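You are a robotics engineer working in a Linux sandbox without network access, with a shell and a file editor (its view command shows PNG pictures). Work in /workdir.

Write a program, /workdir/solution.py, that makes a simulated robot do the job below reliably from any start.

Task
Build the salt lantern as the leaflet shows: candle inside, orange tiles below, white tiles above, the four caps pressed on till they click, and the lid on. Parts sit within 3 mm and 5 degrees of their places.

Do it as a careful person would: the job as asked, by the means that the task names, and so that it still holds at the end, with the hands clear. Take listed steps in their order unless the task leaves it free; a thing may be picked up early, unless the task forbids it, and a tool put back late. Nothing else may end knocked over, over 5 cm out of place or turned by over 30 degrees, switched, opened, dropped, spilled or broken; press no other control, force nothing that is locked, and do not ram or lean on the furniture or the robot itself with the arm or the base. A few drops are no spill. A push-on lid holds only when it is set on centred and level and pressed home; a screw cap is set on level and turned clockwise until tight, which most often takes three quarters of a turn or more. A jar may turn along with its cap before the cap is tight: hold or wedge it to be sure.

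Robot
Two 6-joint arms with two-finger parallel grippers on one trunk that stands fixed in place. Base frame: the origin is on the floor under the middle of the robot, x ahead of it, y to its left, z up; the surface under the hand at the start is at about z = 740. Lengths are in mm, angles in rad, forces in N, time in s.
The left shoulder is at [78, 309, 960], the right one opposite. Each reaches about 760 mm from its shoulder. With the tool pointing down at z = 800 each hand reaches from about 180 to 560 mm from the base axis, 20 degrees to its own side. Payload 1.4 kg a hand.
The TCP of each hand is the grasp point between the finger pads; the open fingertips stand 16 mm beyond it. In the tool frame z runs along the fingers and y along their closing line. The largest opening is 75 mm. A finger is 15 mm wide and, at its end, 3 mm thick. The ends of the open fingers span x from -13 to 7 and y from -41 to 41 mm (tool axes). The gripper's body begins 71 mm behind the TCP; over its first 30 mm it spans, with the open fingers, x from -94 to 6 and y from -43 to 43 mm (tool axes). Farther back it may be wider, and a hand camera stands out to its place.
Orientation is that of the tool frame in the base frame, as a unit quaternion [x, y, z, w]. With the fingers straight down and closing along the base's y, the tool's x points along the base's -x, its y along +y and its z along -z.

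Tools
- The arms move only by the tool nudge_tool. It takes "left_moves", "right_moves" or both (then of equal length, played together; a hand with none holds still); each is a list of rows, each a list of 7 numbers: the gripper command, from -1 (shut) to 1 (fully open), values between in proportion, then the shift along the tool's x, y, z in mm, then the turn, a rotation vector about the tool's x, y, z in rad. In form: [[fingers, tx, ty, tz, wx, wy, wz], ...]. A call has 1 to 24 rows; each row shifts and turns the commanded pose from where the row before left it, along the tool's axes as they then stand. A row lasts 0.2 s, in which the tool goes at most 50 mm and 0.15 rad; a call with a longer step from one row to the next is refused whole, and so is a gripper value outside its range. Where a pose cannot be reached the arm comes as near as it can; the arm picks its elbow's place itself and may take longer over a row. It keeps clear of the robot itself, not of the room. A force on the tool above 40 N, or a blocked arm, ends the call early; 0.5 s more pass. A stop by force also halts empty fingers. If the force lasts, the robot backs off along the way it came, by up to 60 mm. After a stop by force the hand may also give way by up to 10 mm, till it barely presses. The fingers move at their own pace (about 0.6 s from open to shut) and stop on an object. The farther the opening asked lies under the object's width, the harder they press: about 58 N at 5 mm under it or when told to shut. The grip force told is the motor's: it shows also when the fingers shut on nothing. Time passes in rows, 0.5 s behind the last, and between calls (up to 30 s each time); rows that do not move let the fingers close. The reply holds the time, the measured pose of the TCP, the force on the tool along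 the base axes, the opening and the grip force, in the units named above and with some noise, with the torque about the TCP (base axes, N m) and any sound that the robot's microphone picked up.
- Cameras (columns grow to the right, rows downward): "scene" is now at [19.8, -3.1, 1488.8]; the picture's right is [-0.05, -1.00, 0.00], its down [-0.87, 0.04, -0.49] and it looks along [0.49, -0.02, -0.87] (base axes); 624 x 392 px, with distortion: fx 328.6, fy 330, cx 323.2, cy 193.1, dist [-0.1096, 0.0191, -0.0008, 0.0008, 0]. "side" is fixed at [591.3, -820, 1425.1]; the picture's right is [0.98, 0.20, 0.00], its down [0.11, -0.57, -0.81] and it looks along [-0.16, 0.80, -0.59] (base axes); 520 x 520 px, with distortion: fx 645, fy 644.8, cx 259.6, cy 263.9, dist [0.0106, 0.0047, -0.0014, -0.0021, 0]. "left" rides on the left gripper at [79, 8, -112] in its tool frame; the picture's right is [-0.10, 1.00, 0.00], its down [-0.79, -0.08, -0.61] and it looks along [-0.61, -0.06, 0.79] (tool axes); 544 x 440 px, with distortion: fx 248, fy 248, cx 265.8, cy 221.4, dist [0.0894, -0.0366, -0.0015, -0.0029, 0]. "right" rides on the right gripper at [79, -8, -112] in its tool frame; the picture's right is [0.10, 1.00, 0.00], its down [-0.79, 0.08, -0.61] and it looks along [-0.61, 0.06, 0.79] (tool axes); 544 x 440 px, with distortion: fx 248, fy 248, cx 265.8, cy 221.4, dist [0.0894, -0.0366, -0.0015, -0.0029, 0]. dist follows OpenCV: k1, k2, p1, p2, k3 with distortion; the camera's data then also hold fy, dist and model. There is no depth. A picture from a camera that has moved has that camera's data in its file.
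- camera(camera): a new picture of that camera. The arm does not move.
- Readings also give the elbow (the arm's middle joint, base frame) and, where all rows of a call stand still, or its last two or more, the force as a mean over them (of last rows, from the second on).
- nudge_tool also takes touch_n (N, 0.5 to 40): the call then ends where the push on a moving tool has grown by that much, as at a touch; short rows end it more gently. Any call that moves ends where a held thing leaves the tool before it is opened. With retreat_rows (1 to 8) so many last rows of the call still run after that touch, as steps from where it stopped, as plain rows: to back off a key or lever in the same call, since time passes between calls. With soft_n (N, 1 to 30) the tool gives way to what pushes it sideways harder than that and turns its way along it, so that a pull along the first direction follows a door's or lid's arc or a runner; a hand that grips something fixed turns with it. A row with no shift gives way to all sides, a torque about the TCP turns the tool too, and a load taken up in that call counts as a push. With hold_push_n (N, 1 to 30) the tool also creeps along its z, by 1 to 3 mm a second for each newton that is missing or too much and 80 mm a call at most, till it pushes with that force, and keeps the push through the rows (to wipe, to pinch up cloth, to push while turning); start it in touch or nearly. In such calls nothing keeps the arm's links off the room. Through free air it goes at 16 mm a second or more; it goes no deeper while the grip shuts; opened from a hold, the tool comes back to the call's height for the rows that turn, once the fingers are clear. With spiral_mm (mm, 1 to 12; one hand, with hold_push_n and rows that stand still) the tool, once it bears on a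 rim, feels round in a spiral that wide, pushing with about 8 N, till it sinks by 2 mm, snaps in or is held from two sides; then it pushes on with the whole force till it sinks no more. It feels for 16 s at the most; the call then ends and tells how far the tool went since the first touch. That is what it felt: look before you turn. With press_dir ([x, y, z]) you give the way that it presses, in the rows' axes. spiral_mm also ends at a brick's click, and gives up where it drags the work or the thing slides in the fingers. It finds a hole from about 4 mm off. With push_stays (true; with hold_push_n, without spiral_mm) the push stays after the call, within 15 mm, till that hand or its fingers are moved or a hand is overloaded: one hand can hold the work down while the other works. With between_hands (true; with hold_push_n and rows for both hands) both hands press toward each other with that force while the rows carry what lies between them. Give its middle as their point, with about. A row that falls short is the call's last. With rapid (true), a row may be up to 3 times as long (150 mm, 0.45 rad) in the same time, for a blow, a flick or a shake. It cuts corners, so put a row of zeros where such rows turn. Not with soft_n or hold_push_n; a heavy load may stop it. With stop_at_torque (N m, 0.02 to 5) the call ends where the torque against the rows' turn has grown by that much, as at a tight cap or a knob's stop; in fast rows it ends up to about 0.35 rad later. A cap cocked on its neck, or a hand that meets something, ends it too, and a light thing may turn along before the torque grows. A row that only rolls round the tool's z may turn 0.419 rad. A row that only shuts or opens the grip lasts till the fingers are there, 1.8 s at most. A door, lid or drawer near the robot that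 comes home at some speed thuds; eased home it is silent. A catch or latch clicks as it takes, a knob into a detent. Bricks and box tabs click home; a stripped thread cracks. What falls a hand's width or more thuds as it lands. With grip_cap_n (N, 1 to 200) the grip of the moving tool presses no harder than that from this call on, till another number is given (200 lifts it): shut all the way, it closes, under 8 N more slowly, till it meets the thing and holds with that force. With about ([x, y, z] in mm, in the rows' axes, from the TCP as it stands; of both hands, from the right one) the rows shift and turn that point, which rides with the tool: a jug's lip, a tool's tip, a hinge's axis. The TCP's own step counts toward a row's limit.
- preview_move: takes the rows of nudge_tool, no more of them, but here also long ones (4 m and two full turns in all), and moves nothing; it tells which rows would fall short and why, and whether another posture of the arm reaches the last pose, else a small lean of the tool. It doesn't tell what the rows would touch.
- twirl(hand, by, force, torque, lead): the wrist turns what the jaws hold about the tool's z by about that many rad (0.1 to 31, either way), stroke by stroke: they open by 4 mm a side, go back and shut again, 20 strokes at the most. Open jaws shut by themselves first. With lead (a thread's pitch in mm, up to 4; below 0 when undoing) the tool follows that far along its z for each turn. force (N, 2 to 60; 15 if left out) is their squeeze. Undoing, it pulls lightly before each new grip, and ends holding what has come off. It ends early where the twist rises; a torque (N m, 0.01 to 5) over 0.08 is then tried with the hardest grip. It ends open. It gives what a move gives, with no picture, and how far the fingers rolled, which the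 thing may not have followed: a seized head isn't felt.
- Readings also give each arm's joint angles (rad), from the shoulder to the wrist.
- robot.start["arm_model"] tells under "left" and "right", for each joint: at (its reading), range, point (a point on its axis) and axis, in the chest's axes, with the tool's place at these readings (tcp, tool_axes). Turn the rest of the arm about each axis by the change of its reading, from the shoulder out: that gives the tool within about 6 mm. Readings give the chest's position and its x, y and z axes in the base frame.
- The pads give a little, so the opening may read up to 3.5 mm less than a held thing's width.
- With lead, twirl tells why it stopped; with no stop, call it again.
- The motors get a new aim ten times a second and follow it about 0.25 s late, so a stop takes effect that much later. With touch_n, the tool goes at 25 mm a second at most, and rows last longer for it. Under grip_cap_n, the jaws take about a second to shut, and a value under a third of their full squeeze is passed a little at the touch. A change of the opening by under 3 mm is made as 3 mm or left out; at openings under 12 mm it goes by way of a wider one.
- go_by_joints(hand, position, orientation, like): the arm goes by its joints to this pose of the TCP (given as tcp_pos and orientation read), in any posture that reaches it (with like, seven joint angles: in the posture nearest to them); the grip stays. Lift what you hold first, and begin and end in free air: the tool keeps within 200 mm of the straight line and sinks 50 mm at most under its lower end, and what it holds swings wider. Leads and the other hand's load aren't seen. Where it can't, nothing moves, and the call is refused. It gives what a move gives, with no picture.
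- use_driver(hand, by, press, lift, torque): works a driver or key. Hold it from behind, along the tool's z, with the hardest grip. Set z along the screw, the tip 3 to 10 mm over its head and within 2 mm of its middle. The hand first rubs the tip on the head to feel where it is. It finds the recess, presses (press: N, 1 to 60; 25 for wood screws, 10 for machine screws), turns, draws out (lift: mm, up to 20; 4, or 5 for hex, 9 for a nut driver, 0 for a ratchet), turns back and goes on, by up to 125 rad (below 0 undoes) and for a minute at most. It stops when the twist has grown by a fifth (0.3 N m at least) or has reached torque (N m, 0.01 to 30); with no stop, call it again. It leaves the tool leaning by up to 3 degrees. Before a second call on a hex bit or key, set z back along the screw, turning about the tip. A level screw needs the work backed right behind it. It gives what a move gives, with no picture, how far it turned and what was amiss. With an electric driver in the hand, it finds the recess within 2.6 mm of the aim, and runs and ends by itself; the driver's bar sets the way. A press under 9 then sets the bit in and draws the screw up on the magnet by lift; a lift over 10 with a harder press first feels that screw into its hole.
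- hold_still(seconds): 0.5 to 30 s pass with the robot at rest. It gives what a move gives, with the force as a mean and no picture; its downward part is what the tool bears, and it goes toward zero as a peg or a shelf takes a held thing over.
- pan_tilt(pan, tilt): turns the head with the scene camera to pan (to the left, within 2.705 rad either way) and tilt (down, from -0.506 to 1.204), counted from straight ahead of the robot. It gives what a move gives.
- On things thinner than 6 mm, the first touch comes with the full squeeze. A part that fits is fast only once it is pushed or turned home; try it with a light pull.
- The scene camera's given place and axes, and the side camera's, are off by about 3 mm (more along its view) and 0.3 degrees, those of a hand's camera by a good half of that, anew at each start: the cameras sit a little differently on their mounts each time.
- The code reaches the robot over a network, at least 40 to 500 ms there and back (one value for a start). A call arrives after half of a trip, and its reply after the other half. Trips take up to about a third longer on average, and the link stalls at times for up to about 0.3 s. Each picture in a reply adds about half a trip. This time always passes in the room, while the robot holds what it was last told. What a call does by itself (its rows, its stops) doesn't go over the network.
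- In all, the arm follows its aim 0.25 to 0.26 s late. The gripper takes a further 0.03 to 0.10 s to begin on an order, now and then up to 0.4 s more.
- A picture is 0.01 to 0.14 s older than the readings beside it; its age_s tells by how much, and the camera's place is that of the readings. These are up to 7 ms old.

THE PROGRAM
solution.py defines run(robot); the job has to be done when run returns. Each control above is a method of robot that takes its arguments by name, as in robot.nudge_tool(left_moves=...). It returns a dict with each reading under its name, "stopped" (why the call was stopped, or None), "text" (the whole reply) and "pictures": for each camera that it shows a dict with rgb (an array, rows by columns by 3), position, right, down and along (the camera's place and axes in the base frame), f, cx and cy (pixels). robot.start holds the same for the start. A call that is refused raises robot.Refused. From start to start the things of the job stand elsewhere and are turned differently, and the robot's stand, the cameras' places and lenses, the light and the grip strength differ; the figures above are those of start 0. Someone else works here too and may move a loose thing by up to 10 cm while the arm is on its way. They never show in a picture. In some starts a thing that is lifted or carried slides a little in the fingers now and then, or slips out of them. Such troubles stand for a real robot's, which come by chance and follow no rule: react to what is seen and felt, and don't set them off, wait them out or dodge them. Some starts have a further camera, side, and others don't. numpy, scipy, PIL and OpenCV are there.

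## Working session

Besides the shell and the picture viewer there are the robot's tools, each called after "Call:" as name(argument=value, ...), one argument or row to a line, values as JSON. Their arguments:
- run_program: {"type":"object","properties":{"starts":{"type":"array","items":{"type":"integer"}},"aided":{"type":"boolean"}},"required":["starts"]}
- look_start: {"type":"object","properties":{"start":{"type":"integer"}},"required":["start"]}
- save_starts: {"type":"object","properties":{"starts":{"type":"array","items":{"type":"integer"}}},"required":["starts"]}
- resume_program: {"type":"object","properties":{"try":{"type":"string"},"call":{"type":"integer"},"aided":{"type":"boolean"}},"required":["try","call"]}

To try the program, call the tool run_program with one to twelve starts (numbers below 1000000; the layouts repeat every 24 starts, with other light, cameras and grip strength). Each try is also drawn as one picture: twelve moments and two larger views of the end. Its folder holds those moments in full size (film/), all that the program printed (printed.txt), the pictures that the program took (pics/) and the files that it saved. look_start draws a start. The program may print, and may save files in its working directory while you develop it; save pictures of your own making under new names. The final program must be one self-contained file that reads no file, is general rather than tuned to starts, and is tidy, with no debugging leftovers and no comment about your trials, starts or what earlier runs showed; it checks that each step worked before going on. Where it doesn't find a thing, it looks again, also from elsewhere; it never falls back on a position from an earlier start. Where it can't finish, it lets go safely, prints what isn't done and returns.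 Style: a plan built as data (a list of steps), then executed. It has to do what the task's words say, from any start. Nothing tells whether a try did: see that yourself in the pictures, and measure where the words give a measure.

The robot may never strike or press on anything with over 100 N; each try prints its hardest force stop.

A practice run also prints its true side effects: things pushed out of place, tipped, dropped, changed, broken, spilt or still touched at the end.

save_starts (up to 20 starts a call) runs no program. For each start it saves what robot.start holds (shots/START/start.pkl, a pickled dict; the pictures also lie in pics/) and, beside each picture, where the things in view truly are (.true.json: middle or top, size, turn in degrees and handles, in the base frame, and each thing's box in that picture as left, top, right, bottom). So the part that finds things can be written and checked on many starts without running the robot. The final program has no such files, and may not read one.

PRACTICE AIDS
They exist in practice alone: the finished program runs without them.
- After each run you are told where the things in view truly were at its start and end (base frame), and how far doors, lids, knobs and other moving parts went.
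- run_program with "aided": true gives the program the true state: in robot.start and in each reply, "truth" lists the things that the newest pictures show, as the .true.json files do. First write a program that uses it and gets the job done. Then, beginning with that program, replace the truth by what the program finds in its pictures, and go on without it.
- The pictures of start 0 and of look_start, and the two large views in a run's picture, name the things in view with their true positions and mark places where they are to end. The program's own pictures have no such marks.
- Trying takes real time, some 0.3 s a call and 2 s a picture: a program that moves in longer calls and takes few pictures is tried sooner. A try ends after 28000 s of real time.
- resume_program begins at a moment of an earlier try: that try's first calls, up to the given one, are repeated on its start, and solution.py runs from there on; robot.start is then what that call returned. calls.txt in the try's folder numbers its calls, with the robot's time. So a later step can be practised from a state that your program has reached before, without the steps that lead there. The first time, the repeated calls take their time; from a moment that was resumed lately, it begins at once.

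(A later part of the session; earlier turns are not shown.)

```bash
cd /workdir && cat src/e_motion.py src/f_survey.py
```

```text
# ---------------------------------------------------------------- moving

STIFFNESS = np.array([80, 80, 80, 10, 10, 10.0])                    # N m for each rad
STICTION = np.array([0.2, 0.4, -0.45, 0.55, 0.4, 0.35]) * DEG       # about what a joint stays behind
FULL_OPENING = 75.0
PARKED = {"left": spot(275, 385, 975) @ DOWN, "right": spot(215, -500, 975) @ DOWN}
HAND_BULK = np.array([((-95, -65, -240), (15, 65, 17)), ((0, -30, -145), (105, 30, -100))], float)


def other_side(side):
    return next(name for name in SIDES if name != side)


@dataclass(eq=False)
class Obstacle:
    pose: np.ndarray
    boxes: np.ndarray
    owner: object = None


def gaps(tools, spheres, obstacles, far=40.0):
    """For each tool pose, the gap between the spheres and each obstacle, up to far."""
    points = apply(tools, spheres[:, :3])
    low, high = (points - spheres[:, 3:]).min(1) - far, (points + spheres[:, 3:]).max(1) + far
    out = np.full((len(tools), len(obstacles)), far)
    for index, obstacle in enumerate(obstacles):
        for corners in obstacle.boxes:
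            middle, half = apply(obstacle.pose, corners.mean(0)), (corners[1] - corners[0]) / 2
            extent = abs(obstacle.pose[:3, :3]) @ half
            near = ((middle + extent > low) & (middle - extent < high)).all(1)
            if near.any():
                beyond = abs((points[near] - middle) @ obstacle.pose[:3, :3]) - half
                gap = np.linalg.norm(beyond.clip(0), axis=2) + beyond.max(2).clip(None, 0) - spheres[:, 3]
                out[near, index] = np.minimum(out[near, index], gap.min(1))
    return out


def find_route(side, start, goal, spheres, obstacles, rng, wanted=16.0):
    """Joint waypoints from one tool pose to another that keep clear of the obstacles."""
    ends = np.array([start, goal])
    end_gaps = np.minimum(gaps(ends, spheres, obstacles) - 1.5, wanted)

    def is_free(a, b):
        tools = tool_pose(side, np.linspace(a, b, int(abs(a - b).max() / 0.02) + 3))
        away = np.linalg.norm(tools[:, None, :3, 3] - ends[:, :3, 3], axis=2)
        needed = (end_gaps + 0.2 * (away[..., None] - 12).clip(0)).min(1).clip(None, wanted)
        return (gaps(tools, spheres, obstacles, wanted + 1) >= needed).all()

    poses = [start, goal] + [shift(z=up) @ end for end in ends for up in (25, 50, 80, 110, 150, 190)]
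    for _ in range(3):
        nodes = joint_angles(side, np.array(poses))
        usable = (joint_room(nodes) > 0.07) & (gaps(np.array(poses), spheres, obstacles).min(1) > end_gaps.min())
        nodes = nodes[usable | (np.arange(len(nodes)) < 2)]
        tips = tool_pose(side, nodes)[:, :3, 3]
        cost = (np.linalg.norm(tips[:, None] - tips, axis=2) + 100 * abs(nodes[:, None] - nodes).max(2) + 30)
        checked = np.eye(len(nodes), dtype=bool)
        while (~checked).any() and checked.sum() < 500:
            lengths, before = dijkstra(cost, indices=0, return_predecessors=True)
            if not np.isfinite(lengths[1]):
                break
            path = [1]
            while path[0]:
                path.insert(0, before[path[0]])
            for a, b in zip(path, path[1:]):
                if not checked[a, b]:
                    checked[a, b] = checked[b, a] = True
                    if not is_free(nodes[a], nodes[b]):
                        cost[a, b] = cost[b, a] = 0
                        break
            else:
                return nodes[path]
        for _ in range(25):
            pose = between(start, goal, 8)[rng.integers(8)]
            pose[:3, 3] += rng.uniform((-160, -90, 0), (30, 90, 200))
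            poses.append(pose @ turn(Y, rng.uniform(-0.3, 0.4)))
    raise Trouble(f"no free way for the {side} hand")


class Rig:
    """The robot, driven in true poses: the world model's errors are taken out of each command."""

    def __init__(self, robot):
        self.robot, self.world, self.room = robot, World(), []
        self.unease = 0.0       # how much chance goes into the choice of grasps, so that a new try differs
        self.note(robot.start)
        self.command = {side: self.reading(side) for side in SIDES}
        self.opening = dict.fromkeys(SIDES, FULL_OPENING)
        self.trim = {side: np.zeros(6) for side in SIDES}
        for side in SIDES:
            self.world.view(side, robot.start["pictures"][side])

    def note(self, reply):
        self.reply = reply
        for side, arm in self.world.arms.items():
            arm.q, arm.width = joint_angles(side, self.reading(side)), reply[side + "_gripper_width"]
            if np.isnan(arm.q).any():
                arm.q = np.delete(reply[side + "_joint angles"], 2)

    def reading(self, side):
        pose = shift(*self.reply[side + "_tcp_pos"])
        pose[:3, :3] = Rotation.from_quat(self.reply[side + "_orientation"]).as_matrix()
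        return pose

    def play(self, side, joints):
        """Commands one set of joint angles a row; returns what the robot said meanwhile."""
        poses, rows, said = [], [], ""
        for pose in tool_pose(side, np.clip(joints, LOWER_LIMITS + 0.01, UPPER_LIMITS - 0.01)):
            last = poses[-1] if poses else self.command[side]
            step = to_vector(inverse(last) @ pose)
            poses += list(between(last, pose, int(max(np.linalg.norm(step[:3]) / 48, np.linalg.norm(step[3:]) / 0.145)) + 1))
        for last, pose in zip([self.command[side]] + poses, poses):
            rows.append([self.opening[side] / FULL_OPENING * 2 - 1] + to_vector(inverse(last) @ pose).tolist())
        for first in range(0, len(rows), 24):
            self.note(self.robot.nudge_tool(**{side + "_moves": rows[first:first + 24]}))
            self.command[side] = poses[min(first + 24, len(rows)) - 1]
            said += self.reply["text"]
            if self.reply["stopped"] or "out of reach" in self.reply["text"]:
                self.command[side], self.trim[side] = self.reading(side), np.zeros(6)
                raise Trouble(f"the {side} arm fell short: {self.reply['stopped'] or 'out of reach'}")
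        return said

    def commanded(self, side):
        return joint_angles(side, self.command[side])

    def joints_for(self, side, pose, force=(0, 0, 0)):
        """The command that brings the tool truly to a pose, and has it push there with a force."""
        q = joint_angles(side, pose)
        if joint_room(q) < 0:
            raise Trouble(f"the {side} arm can't reach that far")
        point, held = pose[:3, 3], self.world.held(side)
        weight = (0, 0, 9.8 * held.shape.mass if held else 0)
        give = joint_torques(joint_twists(side, q), point, np.add(force, weight)) / STIFFNESS
        return q - self.world.joint_error(side, q) @ self.world.x + give + self.trim[side]

    def sweep(self, side, waypoints, pace=30.0, rest=1):
        """Goes through joint waypoints, easing in and out of each."""
        joints = [self.commanded(side)]
        for goal in waypoints:
            step = to_vector(inverse(tool_pose(side, joints[-1])) @ tool_pose(side, goal))
            count = int(max(np.linalg.norm(step[:3]), 330 * np.linalg.norm(step[3:])) / pace) + 2
            eased = (1 - np.cos(np.pi * np.arange(1, count + 1) / count)) / 2
            joints += list(joints[-1] + eased[:, None] * (goal - joints[-1]))
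        return self.play(side, joints[1:] + joints[-1:] * rest)

    def glide(self, side, pose, pace=12.0, rest=1):
        """Goes straight to a pose."""
        goal = tool_pose(side, self.joints_for(side, pose))
        count = int(np.linalg.norm(goal[:3, 3] - self.command[side][:3, 3]) / pace) + 1
        joints = joint_angles(side, between(self.command[side], goal, count))
        joints = list(joints[~np.isnan(joints).any(1)])
        return self.play(side, joints + joints[-1:] * rest)

    def creep(self, side, pose, rows, force=(0, 0, 0), calm=True):
        """Goes a short way, shaking the joints a little so that their friction doesn't hold them back."""
        start, goal = self.commanded(side), self.joints_for(side, pose, force)
        shakes = [3] * rows + [2, 1, 0, 0] * calm
        return self.play(side, [start + (goal - start) * min(1, (row + 1) / rows) + STICTION * size * (-1) ** row
                                for row, size in enumerate(shakes)] + [goal] * (not calm))

    def settle(self, side, pose, tolerance, point, tries=3):
        """Works a point of the tool up to its place; tells whether it had to move."""
        for attempt in range(tries):
            if np.linalg.norm(apply(self.world.tool(side), point) - apply(pose, point)) < tolerance:
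                return attempt > 0
            if attempt:
                self.trim[side] += 0.6 * np.clip(joint_angles(side, pose) - self.world.true_joints(side), -0.01, 0.01)
            self.creep(side, pose, 2)
        return True

    def grip(self, side, opening, rest=2):
        self.opening[side] = opening
        self.play(side, [self.commanded(side)] * rest)
        return self.world.arms[side].width

    def back_off(self, side, height):
        """Goes straight up, gently at first."""
        tool = self.world.tool(side)
        self.creep(side, shift(z=15) @ tool, 3, calm=False)
        self.glide(side, shift(z=height) @ tool)

    def standing(self, without=()):
        """The room and the things at rest in it, as obstacles."""
        return self.room + [Obstacle(self.world.pose(thing), thing.shape.bulk, thing)
                            for thing in self.world.things if not thing.hand and thing not in without]

    def obstacles(self, side):
        """Everything that a hand has to keep clear of."""
        return self.standing() + [Obstacle(self.world.tool(other_side(side)), HAND_BULK)]

    def travel(self, side, goal):
        """Goes to a pose through free air."""
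        spheres, held = hand_spheres(side, round(max(self.world.arms[side].width, self.opening[side]))), self.world.held(side)
        if held:
            skin = apply(self.world.local(held), held.shape.skin)
            spheres = np.r_[spheres, np.c_[skin, np.zeros(len(skin))]]
        self.trim[side] = np.zeros(6)
        self.joints_for(side, goal)
        route = find_route(side, self.world.tool(side), goal, spheres, self.obstacles(side), self.world.rng)
        self.sweep(side, [self.joints_for(side, tool_pose(side, q)) for q in route[1:]], 24.0 if held else 30.0, 2)

    def is_parked(self, side):
        return np.linalg.norm(self.world.tool(side)[:3, 3] - PARKED[side][:3, 3]) < 30

    def park(self, side):
        if not self.is_parked(side):
            self.travel(side, PARKED[side])

    def picture(self, name, fingers=False):
        view = self.world.view(name, self.robot.camera(camera=name)["pictures"][name])
        if fingers:
            self.world.fit_fingers(view)
        self.world.blank_robot(view)
        return view

    def look(self, name, but=(), fingers=False):
        """Takes a picture and fits all things at rest to it, but for some."""
        view = self.picture(name, fingers)
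        view.placed = self.world.fit(view, [t for t in self.world.things if not t.hand and t not in but])
        return view


# ---------------------------------------------------------------- surveying the table

WORK_AREA = (140, 740, -640, 520)
LEAFLET, LEAFLET_LEAN = (210, 297), turn(Y, 28 * DEG)      # half its width, and its height
ON_TABLE = spread(4, 4, 0.1, 0.03, 0.03, 3)
STANDING = {
    "rack": Pattern("rack", (115, 85), 0, 25, np.pi),
    "base": Pattern("base", (70, 70), 0, BASE_TOP, np.pi / 2),
    "frame": Pattern("frame", (63, 63), STAND_HEIGHT, 25, np.pi / 2, shift(z=STAND_HEIGHT), hole=30),
    "holder": Pattern("holder", (65, 65), 0, 29, np.pi / 2),
    "lid": Pattern("lid", (35, 35), 4, 7, np.pi / 2),
    "candle": Pattern("candle", (19,), 0, 43, 0),
    "cap": Pattern("cap", (9,), 0, 12, 0),
}
LEAST_SCORE = {"rack": 0.25, "base": 0.45, "frame": 0.35, "holder": 0.25, "lid": 0.6, "candle": 0.6, "cap": 0.75}
WANTED = {"cap": 4}
SURVEY_POSES = {
    "left": [(300, 190, 985, -25, 5), (370, 170, 975, 0, 25), (400, 110, 985, -75, 25)],
    "right": [(300, -190, 985, 20, 5), (370, -260, 940, 0, 25), (400, -140, 975, 75, 25)],
}


def hand_at(x, y, z, heading, tilt):
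    return shift(x, y, z) @ pointing(heading * DEG, tilt * DEG)


def unexplained(world, view):
    """Mask of the pixels that no known thing accounts for."""
    free, to_camera = view.clear.copy(), inverse(world.camera(view))
    for thing in world.things:
        for corners in thing.shape.bulk:
            points = apply(to_camera @ world.pose(thing), box_points(*corners, 30))
            if (points[:, 2] > 20).sum() > 3:
                view.cover(points[points[:, 2] > 20], 1, free)
    return free


def is_taken(world, pose, pattern):
    """Whether a pose lies within something known."""
    probe = np.array([[0, 0, 3, 0.7 * min(pattern.half)]])
    known = [Obstacle(world.pose(thing), thing.shape.bulk) for thing in world.things if not thing.hand]
    return bool(known) and gaps(pose[None], probe, known).min() < 0


def contents(world, fixture):
    """Adds what stands in the slots of the holder or the rack, or under the frame."""
    if fixture.kind == "holder":
        return [world.add("post", spot(35 * a, 35 * b, 13, np.pi * (a > 0)),
                          spread(0.4, 0.4, 0.1, 0.2, 0.2, 1), fixture) for a, b in CORNERS]
    if fixture.kind == "frame":
        return [world.add("stand", shift(z=-STAND_HEIGHT), spread(1, 1, 0.1, 0.1, 0.1, 1), fixture)]
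    if fixture.kind == "rack":
        return [world.add("white tile", spot(x, y, 11), spread(0.5, 0.4, 0.1, 0.5, 0.1, 0.5), fixture)
                for x in (-60, 60) for y in (-60, -20, 20, 60)]
    return []


def discover(world, view, pattern, area=WORK_AREA):
    """Looks in a picture for one more thing of a pattern, and adds it to the world."""
    for score, pose in find_pattern(view, world.camera(view), unexplained(world, view), pattern, area):
        if score < LEAST_SCORE[pattern.kind]:
            break
        if is_taken(world, pose, pattern):
            continue
        thing = world.add(pattern.kind, pose, ON_TABLE)
        group = [thing] + contents(world, thing)
        trial = world.trial_fit(view, group)
        if trial and trial.share > 0.72 and trial.good[0] > 0.6 * trial.seen[0]:
            world.keep_fit(trial)
            return thing
        for member in group:
            world.forget(member)
    return None


def discover_missing(world, view, kinds=tuple(STANDING)):
    for kind in kinds:
        while len(world.of_kind(kind)) < WANTED.get(kind, 1) and discover(world, view, STANDING[kind]):
            pass


def sort_tiles(world, view):
    """Tells the four orange tiles from the four white ones."""
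    tiles, to_camera = world.of_kind("white tile") + world.of_kind("orange tile"), inverse(world.camera(view))
    line = [(x, 0, z) for x in np.linspace(-36, 36, 9) for z in (45, 50)]
    tiles.sort(key=lambda tile: np.median(view.pick(
        view.tones[..., 1], view.project(apply(to_camera @ world.pose(tile), line)))))
    for index, tile in enumerate(tiles):
        tile.kind = "orange tile" if index < 4 else "white tile"
        tile.shape = SHAPES[tile.kind]


def find_leaflet(world, view):
    """The pose of the middle of the leaflet's foot."""
    solid = (1 - 2 * view.colour("mat")) * unexplained(world, view)
    rim = np.array([(0, y, 0, 0, 0, -1) for y in np.linspace(-190, 190, 14)]
                   + [(0, s * LEAFLET[0], z, 0, s, 0) for s in (1, -1) for z in np.linspace(15, 135, 6)], float)
    best = np.array([670, -50, 0])
    for steps, counts, margin in (((8, 8, 0.04), (16, 40, 5), 9), ((2, 2, 0.008), (5, 5, 5), 4)):
        places = best + np.mgrid[tuple(slice(-n, n + 1) for n in counts)].reshape(3, -1).T * steps
        poses = turn(Z, places[:, 2]) @ LEAFLET_LEAN
        poses[:, :3, 3] = np.c_[places[:, :2], np.full(len(places), TABLE)]
        poses = inverse(world.camera(view)) @ poses
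        score = sum(sign * view.pick(solid, view.project(apply(poses, rim[:, :3] - sign * margin * rim[:, 3:]))).mean(1)
                    for sign in (1, -1))
        best = places[score > score.max() - 0.03].mean(0)
    return spot(best[0], best[1], TABLE, best[2])


def survey_room(world, view):
    """The table, the robot's plate, the wall beside the mat and the leaflet, as obstacles."""
    table = np.moveaxis(np.mgrid[300:900:4, -700:700:4, TABLE:TABLE + 1][..., 0], 0, -1)
    pixels = view.project(apply(inverse(world.camera(view)), table))
    mat = (view.pick(view.colour("mat"), pixels) > 0.5) * view.pick(view.clear, pixels)
    wall = table[0, mat.sum(0) > 15, 1].max(initial=470) + 30
    return [Obstacle(pose, np.array([corners], float), name) for name, pose, corners in (
        ("table", np.eye(4), ((100, -1200, TABLE - 100), (1200, 1200, TABLE))),
        ("plate", np.eye(4), ROBOT_PLATE),
        ("wall", np.eye(4), ((-200, wall, 0), (1200, wall + 300, 2000))),
        ("leaflet", find_leaflet(world, view) @ LEAFLET_LEAN, box(40, LEAFLET[0] + 6, 0, LEAFLET[1] + 6, 36)))]


def survey(rig):
    """Finds the parts with the head's camera, and lets each arm learn its errors from them."""
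    world = rig.world
    for side in SIDES:
        above = shift(z=max(0, PARKED[side][2, 3] - rig.command[side][2, 3])) @ rig.command[side]
        rig.sweep(side, [rig.joints_for(side, pose) for pose in (above, PARKED[side])])
    for pan, tilt in ((0, 1.05), (0.15, 1.0), (-0.15, 1.1)):
        rig.note(rig.robot.pan_tilt(pan=pan, tilt=tilt))
        rig.note(rig.robot.hold_still(seconds=0.5))
        view = rig.picture("scene")
        discover_missing(world, view)
        if all(world.of_kind(kind) for kind in ("base", "holder", "rack")):
            break
    else:
        raise Trouble("the base, the posts' holder and the tiles' rack weren't all found")
    sort_tiles(world, view)
    rig.room = survey_room(world, view)
    for side, poses in SURVEY_POSES.items():
        placed = 0
        for pose in poses * 2:
            rig.travel(side, hand_at(*pose))
            view = rig.look(side, fingers=True)
            placed += view.placed
            if view.placed:
                discover_missing(world, view)
            if placed == len(poses):
                break
        if not placed:
            raise Trouble(f"the {side} hand's camera didn't make out the parts")
        rig.park(side)
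```

```bash
cd /workdir && cat src/g_plan.py src/h_hand.py
```

```text
# ---------------------------------------------------------------- choosing grasps

NO_WAY = 1000.0
APPROACH = 45.0                 # a hand comes down on a part from this far above
HOVER = 25.0                    # a part travels to this far above its seat's mouth
TILTS = range(-30, 70, 5)
LYING_TILTS = (*range(-100, -40, 10), 60, 65, 70, *range(80, 140, 10))


def spins(count, of=None):
    """The first turns about z of so many that make a full turn."""
    return turn(Z, np.arange(count) * 2 * np.pi / (of or count))


def flips(height):
    """A part as it is, and upside down."""
    return np.array([np.eye(4), shift(z=height) @ turn(X, np.pi)])


@dataclass(eq=False)
class Grip:
    """A family of grasps: the pads meet at each of the pinches, with the tool at each of the tilts."""
    pinches: tuple
    tilts: tuple
    pad: tuple                  # the point of the tool that comes to lie at the pinch
    width: float
    opening: float
    floor: float = -np.inf      # the fingertips stay above this height
    axes: tuple = (np.eye(4),)  # all this counts in each of these frames of the part

    def frames(self):
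        """The pads' frames in the part's axes."""
        tips = np.array([(x, 0, z) for z, near, far, _ in FINGER[:3] for x in (near, far)]) - self.pad
        frames = [shift(*pinch) @ pointing(0, tilt * DEG) for pinch in self.pinches for tilt in self.tilts]
        return [axes @ shift(z=max(0, self.floor - apply(frame, tips)[:, 2].min())) @ frame
                for axes in self.axes for frame in frames]


class Handling:
    """How one kind of part is held and set down.

    alike are the turns after which it looks the same, and ups its axes that may point up on
    the table. It sinks by entry from the first touch of its seat, under a push of peck, and
    may slide the last of that, up to fall, by itself.
    """

    def __init__(self, grips, alike, ups, entry, fall=0.0, peck=1.5):
        self.alike, self.ups = alike.reshape(-1, 4, 4), np.array(ups, float)
        self.entry, self.fall, self.peck = entry, fall, peck
        self.grips = np.array([grip for grip in grips for _ in grip.frames()])
        self.grasps = self.alike[:, None] @ np.array([frame @ shift(*-np.array(grip.pad))
                                                      for grip in grips for frame in grip.frames()])


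UP, ENDWAYS, SIDEWAYS = (0, 0, 1), (1, 0, 0), (0, 1, 0)
TILE_GRIPS = [
    Grip([(x, 0, z) for x in (-10, 0, 10) for z in (45, 38)], TILTS, (0, 0, 11), 7.4, 22),
    Grip([(x, 0, 0) for x in (-20, 0, 20)], range(-30, 50, 5), (-2, 0, 13), 52, 68, -2.4,
         [shift(z=TILE_HEIGHT / 2) @ turn(X, np.pi / 2)]),
]
TILE_ALIKE = flips(TILE_HEIGHT)[:, None] @ spins(2)
HANDLING = {
    "candle": Handling([Grip([(0, 0, 30)], TILTS, (0, 0, 10), 38, 64),
                        Grip([(0, 0, 28)], LYING_TILTS, (0, 0, 10), 38, 64)], spins(24), (UP, ENDWAYS), 8, peck=5),
    "post": Handling([Grip([(0, 0, z) for z in (80, 92, 104)], TILTS, (-3, 0, 6), 21.7, 42, axes=spins(4)),
                      Grip([(0, 0, z) for z in (25, 60, 85, 104)], LYING_TILTS, (-2, 0, 9), 21.7, 42, axes=spins(4))],
                     spins(1), (UP, ENDWAYS, SIDEWAYS, (-1, 0, 0), (0, -1, 0)), 12),
    "orange tile": Handling(TILE_GRIPS, TILE_ALIKE, (UP, ENDWAYS, SIDEWAYS), 105, 72),
    "white tile": Handling(TILE_GRIPS, TILE_ALIKE, (UP, ENDWAYS, SIDEWAYS), 53, 24),
    "frame": Handling([Grip([(0, 46.5, 5), (0, -46.5, 5)], TILTS, (2, 0, 13), 33, 55, 1.5)],
                      flips(FRAME_HEIGHT)[:, None] @ spins(4), (UP,), 21),
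    "cap": Handling([Grip([(0, 0, 3)], TILTS, (4, 0, 15), 18, 36, 2),
                     Grip([(0, 0, 7.8)], LYING_TILTS, (2, 0, 11), 18, 36)], spins(24), (UP, ENDWAYS), 10),
    "lid": Handling([Grip([(0, 0, 24)], TILTS, (2, 0, 12), 20, 45, 11, spins(6, of=24))], spins(4), (UP,), 6, peck=3),
}


@dataclass
class Move:
    """One part's way to one place."""
    cost: float
    thing: Thing
    target: np.ndarray
    side: str
    grip: Grip
    grasp: np.ndarray           # the tool's pose in the part's axes
    alike: np.ndarray           # the turn of the part's axes under which that holds


def on_table(kind, pose):
    """The pose in which a part rests on the table that is nearest to a given one."""
    shape, handling = SHAPES[kind], HANDLING[kind]
    variants = pose @ handling.alike
    variant, up = np.unravel_index((variants[:, 2, :3] @ handling.ups.T).argmax(), (len(variants), len(handling.ups)))
    rest = variants[variant].copy()
    rest[:3, :3] = Rotation.align_vectors(UP, rest[:3, :3] @ handling.ups[up])[0].as_matrix() @ rest[:3, :3]
    rest = shift(*apply(pose, shape.centre) - apply(rest, shape.centre)) @ rest
    return shift(z=TABLE - apply(rest, shape.skin)[:, 2].min()) @ rest


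def table_places(kind, stances, obstacles, count=8):
    """Poses for a part on some free spots of the table: each of its stances, turned every way."""
    shape = SHAPES[kind]
    spots = np.array([shift(x, y, TABLE + 5) for x in range(240, 540, 20) for y in range(-460, 400, 20)])
    room = gaps(spots, np.zeros((1, 4)), [o for o in obstacles if o.owner != "table"], 150).min(1)
    room -= np.linalg.norm(shape.high - shape.low) / 2 + 15 + 0.05 * abs(spots[:, 0, 3] - 380)
    places = []
    while len(places) < count and room.max() > 0:
        places.append(spots[room.argmax()])
        room[np.linalg.norm(spots[:, :3, 3] - places[-1][:3, 3], axis=1) < 90] = 0
    turned = []
    for pose in (spins(12)[:, None] @ np.array(stances)).reshape(-1, 4, 4):
        pose = shift(*-apply(pose, shape.centre)) @ pose
        if all(abs(pose @ HANDLING[kind].alike - known).max((1, 2)).min() > 0.01 for known in turned):
            turned.append(pose)
    return np.array([on_table(kind, place @ pose) for place in places for pose in turned]).reshape(-1, 4, 4)


def backed_off(tools, distance):
    """Tool poses, drawn back as nearly upward as open fingers can be from a part between them."""
    closing = tools[..., :3, 1]
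    away = UP - closing * closing[..., 2:]
    backed = tools.copy()
    backed[..., :3, 3] += distance * away / (np.linalg.norm(away, axis=-1, keepdims=True) + 1e-9)
    return backed


def hand_gaps(side, opening, tools, obstacles):
    """Gaps between the hand and each obstacle, beyond the least that can be allowed."""
    spheres = hand_spheres(side, round(opening))
    tips = spheres[:, 2] > -5
    return np.minimum(gaps(tools, spheres[tips], obstacles, 20) - 0.5, gaps(tools, spheres[~tips], obstacles, 24) - 4)


def falls(side, grip, tools, obstacles, most):
    """How far above its seat a part has to be let go, for the fingers to stay clear."""
    fall = np.zeros(len(tools))
    tight = np.full(len(tools), most > 0)
    while tight.any():
        raised = tools[tight]
        raised[:, 2, 3] += fall[tight]
        tight[tight] = np.min([hand_gaps(side, width, raised, obstacles).min(1)
                               for width in (grip.width, grip.opening)], 0) < 1.5
        fall[tight] += 3
        tight &= fall < most
    return fall


def rate_tools(rig, side, grip, tools, fixed, passing=(), rise=APPROACH, fall=0.0):
    """The cost of gripping at each tool pose, and what each passing obstacle adds while it is there."""
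    q = joint_angles(side, np.array([tools, shift(z=rise) @ tools])) - rig.world.x[rig.world.arms[side].offset]
    room = np.minimum(joint_room(q), np.nan_to_num(q[..., 2] - LOWER_LIMITS[2] - 0.2)).min(0)
    tilt, roll = np.arctan2(-tools[:, 2, 0], -tools[:, 2, 2]), tools[:, 2, 1]
    usable = (room > 0.09) & (abs(tilt - 0.35) < 0.95) & (abs(roll) < 0.8)
    cost = np.where(usable, ((0.4 - room).clip(0) / 0.15) ** 2 + ((tilt - 0.5) / 0.5) ** 2 + (roll / 0.2) ** 2, NO_WAY)
    crowding = np.zeros((len(tools), len(passing)))
    for chunk in np.array_split(np.flatnonzero(usable), usable.sum() // 200 + 1):
        lifted = tools[chunk]
        height = falls(side, grip, lifted, fixed, fall)
        lifted[:, 2, 3] += height
        gap = np.min([hand_gaps(side, grip.opening, backed_off(lifted, distance), [*fixed, *passing])
                      for distance in (0, APPROACH / 2, APPROACH)], 0)
        penalty = np.where(gap > 0, ((14 - gap).clip(0) / 8) ** 2, NO_WAY)
        cost[chunk] += penalty[:, :len(fixed)].sum(1) + (height / 20) ** 2
        crowding[chunk] = penalty[:, len(fixed):]
    return cost, crowding


def rate_grasps(rig, kind, poses, fixed, passing=(), seats=False):
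    """Costs and crowding, as rate_tools gives them, by pose, look-alike turn, side and grasp."""
    handling, shape = HANDLING[kind], SHAPES[kind]
    tools = np.reshape(poses, (-1, 1, 1, 4, 4)) @ handling.grasps
    cost = np.zeros(tools.shape[:2] + (len(SIDES), tools.shape[2]))
    crowding = np.zeros(cost.shape + (len(passing),))
    way = (handling.entry + HOVER, handling.fall) if seats else (APPROACH, 0)
    for (index, side), grip in itertools.product(enumerate(SIDES), set(handling.grips)):
        own = handling.grips == grip
        rates = rate_tools(rig, side, grip, tools[:, :, own].reshape(-1, 4, 4), fixed, passing, *way)
        clear = hand_gaps(side, grip.opening, handling.grasps[0, own], [Obstacle(np.eye(4), shape.bulk)])[:, 0] > 0
        size = cost.shape[:2] + (own.sum(),)
        cost[:, :, index, own] = rates[0].reshape(size) + NO_WAY * ~clear + rig.unease * rig.world.rng.random(own.sum())
        crowding[:, :, index, own] = rates[1].reshape(size + (len(passing),))
    return cost, crowding


def best_move(thing, target, take, put):
    """The cheapest move, given the costs of the grasps at both its ends."""
    handling, total = HANDLING[thing.kind], take.min(0) + put.min(0)
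    side, grasp = np.unravel_index(total.argmin(), total.shape)
    taken, set_down = take[:, side, grasp].argmin(), put[:, side, grasp].argmin()
    return Move(total.min(), thing, target, list(SIDES)[side], handling.grips[grasp], handling.grasps[set_down, grasp],
                handling.alike[taken] @ inverse(handling.alike[set_down]))


def direct_move(rig, parts, seats, base, first):
    """The opening move, with one of the first parts, of the best order in which parts can go to seats."""
    kind, fixed, count = parts[0].kind, rig.standing(without=parts), len(parts)
    poses = [rig.world.pose(part) for part in parts] + [base @ seat for seat in seats]
    passing = [Obstacle(pose, SHAPES[kind].bulk) for pose in poses]
    cost, crowding = (np.concatenate(pair) for pair in zip(rate_grasps(rig, kind, poses[:count], fixed, passing),
                                                           rate_grasps(rig, kind, poses[count:], fixed, passing, True)))

    @functools.cache
    def best(present):
        waiting = [index for index in range(count) if present[index]]
        empty = [index for index in range(count, len(poses)) if not present[index]]
        choice = NO_WAY * min(len(waiting), len(empty)), None
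        for source, target in itertools.product(waiting, empty):
            others = np.array(present) * (np.arange(len(poses)) != source)
            move = best_move(parts[source], seats[target - count], *(cost[end] + crowding[end] @ others
                                                                     for end in (source, target)))
            if move.cost < NO_WAY and (len(waiting) < count or move.thing in first):
                after = tuple(there != (index in (source, target)) for index, there in enumerate(present))
                choice = min(choice, (move.cost + best(after)[0], move), key=lambda pair: pair[0])
        return choice

    return best((True,) * count + (False,) * len(seats))[1]


def detour(rig, thing, seats, later=()):
    """The first move of a part's best way to one of the seats (poses) by way of the table.

    later are obstacles that will be there by the time the part goes on from the table.
    """
    kind, now = thing.kind, rig.standing(without=[thing])
    stances = [to_pose(np.r_[0, 0, 0, np.cross(up, UP) * np.pi / 2]) for up in HANDLING[kind].ups]
    places = table_places(kind, stances, now + list(later))
    at_places = rate_grasps(rig, kind, places, now + list(later))[0]
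    with_grasp = at_places.min(1) + 4
    to_go = at_seats = rate_grasps(rig, kind, seats, now, seats=True)[0].min((0, 1))
    for _ in range(3):
        from_place = (with_grasp + to_go).min((1, 2))
        to_go = np.minimum(at_seats, (with_grasp + from_place[:, None, None]).min(0, initial=NO_WAY))
    take = rate_grasps(rig, kind, rig.world.pose(thing), now)[0][0]
    moves = [best_move(thing, place, take, put + rest) for place, put, rest in zip(places, at_places, from_place)]
    return min((move for move in moves if move.cost < NO_WAY), key=lambda move: move.cost, default=None)


# ---------------------------------------------------------------- taking and putting

NUDGED = spread(4, 4, 0.1, 0.05, 0.05, 4)
SLIP = spread(1.2, 0.15, 2.5, 0.3, 2.5, 0.3)
# Where to peck, ahead and aside: a hand's camera is least sure along its own line of sight.
PECKS = [[(0, 0), (0, 0), (-1.3, 0), (1.3, 0)], [(0, 0), (-2.5, 0), (2.5, 0), (-1, 0.8), (-1, -0.8)],
         [(0, 0), (-4, 0), (4, 0), (1, 0.8), (1, -0.8), (-5.5, 0), (5.5, 0)]]
PUSHES = (6, 11, 15, 19, 23, 27, 32, 37)


class Carry:
    """One move of one part. aim() tells where it is to end; heights are counted from there."""

    def __init__(self, rig, move, aim):
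        self.rig, self.world, self.aim = rig, rig.world, aim
        self.thing, self.side, self.grip, self.grasp = move.thing, move.side, move.grip, move.grasp
        self.handling = HANDLING[self.thing.kind]
        self.world.relabel(self.thing, move.alike)

    def fail(self, what):
        raise Trouble(f"the {self.thing.kind} {what}")

    def tool_on_part(self, away=0.0):
        return backed_off(self.world.pose(self.thing) @ self.grasp, away)

    def tool_at(self, height, aside=(0, 0)):
        tool = self.aim() @ inverse(self.world.local(self.thing))
        across = tool[:3, 1] * [1, 1, 0]
        return shift(*aside[0] * np.cross(across, UP) + aside[1] * across + (0, 0, height)) @ tool

    def height(self):
        return self.world.pose(self.thing)[2, 3] - self.aim()[2, 3]

    def pads(self):
        """The frame of the pads in the held part's axes."""
        return inverse(self.world.local(self.thing)) @ shift(*self.grip.pad)

    def sight(self):
        """Makes sure with a new picture that the part lies where the hand expects it."""
        world, thing = self.world, self.thing
        view = self.rig.look(self.side, but=[thing])
        about = inverse(world.pose(thing)) @ shift(*apply(world.pose(thing), thing.shape.centre))
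        if world.fit_moved(view, thing, NUDGED, about) is None and thing.seen > 8:
            world.lose(thing)
            self.fail("isn't where it was")

    def check_hold(self, doubt=1.5):
        """Sees anew how the part lies in the fingers, and where all else is; tells whether it slid."""
        world, thing = self.world, self.thing
        view = self.rig.look(self.side)
        if abs(world.arms[self.side].width - self.grip.width + 1) > 3.5:
            self.fail("isn't held properly")
        up = world.pose(thing)[2, :3]
        above_pads = ((thing.shape.skin - self.pads()[:3, 3]) @ up).max()
        slides = [shift(*-up * slide) for slide in np.arange(0, min(45, above_pads + 12), 5)]
        return world.fit_moved(view, thing, SLIP, self.pads(), slides, doubt)

    def reach(self):
        """Brings the open fingers round the part."""
        rig, side = self.rig, self.side
        rig.park(other_side(side))
        rig.opening[side] = self.grip.opening
        rig.travel(side, self.tool_on_part(APPROACH))
        self.sight()
        rig.glide(side, self.tool_on_part(12), rest=0)
        rig.creep(side, self.tool_on_part(), 3)
        self.sight()
        if rig.settle(side, self.tool_on_part(), 1.3, self.grip.pad):
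            self.sight()

    def take(self):
        """Grips the part and lifts it clear."""
        rig, world, side, thing = self.rig, self.world, self.side, self.thing
        self.reach()
        rig.grip(side, 0)
        world.take(thing, side, self.grasp @ shift(*self.grip.pad), round_one=thing.kind in ("candle", "cap", "lid"))
        self.check_hold(doubt=6)
        self.lift()
        world.loosen(thing, spread(0.15, 0.1, 0.15, 0.3, 0.3, 0.3), self.pads())
        self.check_hold()

    def lift(self):
        """Raises the part till it is clear of all that stands round it."""
        rig, side, skin = self.rig, self.side, self.thing.shape.skin
        heights = np.arange(APPROACH, 130, 8)
        room = gaps(np.array([shift(z=up) for up in heights]) @ self.world.pose(self.thing),
                    np.c_[skin, np.zeros(len(skin))], rig.standing(), 4).min(1)
        rig.back_off(side, heights[room.argmax()])

    def insert(self):
        """Pecks gently at the seat's mouth till the part sinks in, and lowers it home."""
        rig, side, entry = self.rig, self.side, self.handling.entry
        for pecks in PECKS:
            rig.travel(side, self.tool_at(entry + HOVER))
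            self.check_hold()
            for aside in pecks:
                rig.creep(side, self.tool_at(entry + 4, aside), 4)
                if self.check_hold(doubt=4):
                    break
                rig.settle(side, self.tool_at(entry + 4, aside), 1.2, self.world.local(self.thing)[:3, 3])
                rig.creep(side, self.tool_at(entry - 4.5, aside), 8, force=(0, 0, -self.handling.peck))
                if self.height() < entry - 3.5 and self.sink():
                    return
            rig.creep(side, self.tool_at(entry + 8), 4, calm=False)
            self.world.loosen(self.thing, SLIP / 2, self.pads())
        self.fail("didn't go in")

    def sink(self):
        """Lowers the part as far as the fingers can follow it; tells whether it went."""
        rig, side, entry = self.rig, self.side, self.handling.entry
        fall = falls(side, self.grip, self.tool_at(0)[None], rig.obstacles(side), self.handling.fall)[0]
        if entry - fall > 20 and self.height() > entry - 9:
            rig.creep(side, self.tool_at(entry - 17), 4)
            if self.height() > entry - 9:
                return False
        for push in (2, 6):
            goal = fall or -push
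            rig.creep(side, self.tool_at(goal), int(abs(self.height() - goal) / 6) + 3)
            if self.height() < fall + 2:
                break
        return self.height() < fall + 12

    def press(self, most, click):
        """Presses the part home, harder and harder, up to a force or till it clicks."""
        rig, clicked = self.rig, False
        for force in PUSHES:
            if force <= most and not clicked:
                said = rig.creep(self.side, self.tool_at(-1), 4, force=(0, 0, -force))
                clicked = click and ("snap" in said or "click" in said)
        rig.creep(self.side, self.tool_at(0), 5)
        if click and not clicked:
            self.fail("didn't click")

    def lay(self):
        """Sets the part down on the table."""
        rig, side = self.rig, self.side
        rig.travel(side, self.tool_at(HOVER))
        self.check_hold()
        rig.creep(side, self.tool_at(5), 4)
        self.check_hold(doubt=4)
        rig.creep(side, self.tool_at(-2), 5)
        self.release()
        self.world.put(self.thing, on_table(self.thing.kind, self.world.pose(self.thing)), ON_TABLE / 2)
        self.thing.astray = lean_of(self.aim()) > 0.1
        self.sight()

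    def release(self):
        self.rig.grip(self.side, self.grip.opening)
        self.world.let_go(self.thing)
        self.rig.back_off(self.side, APPROACH)
```

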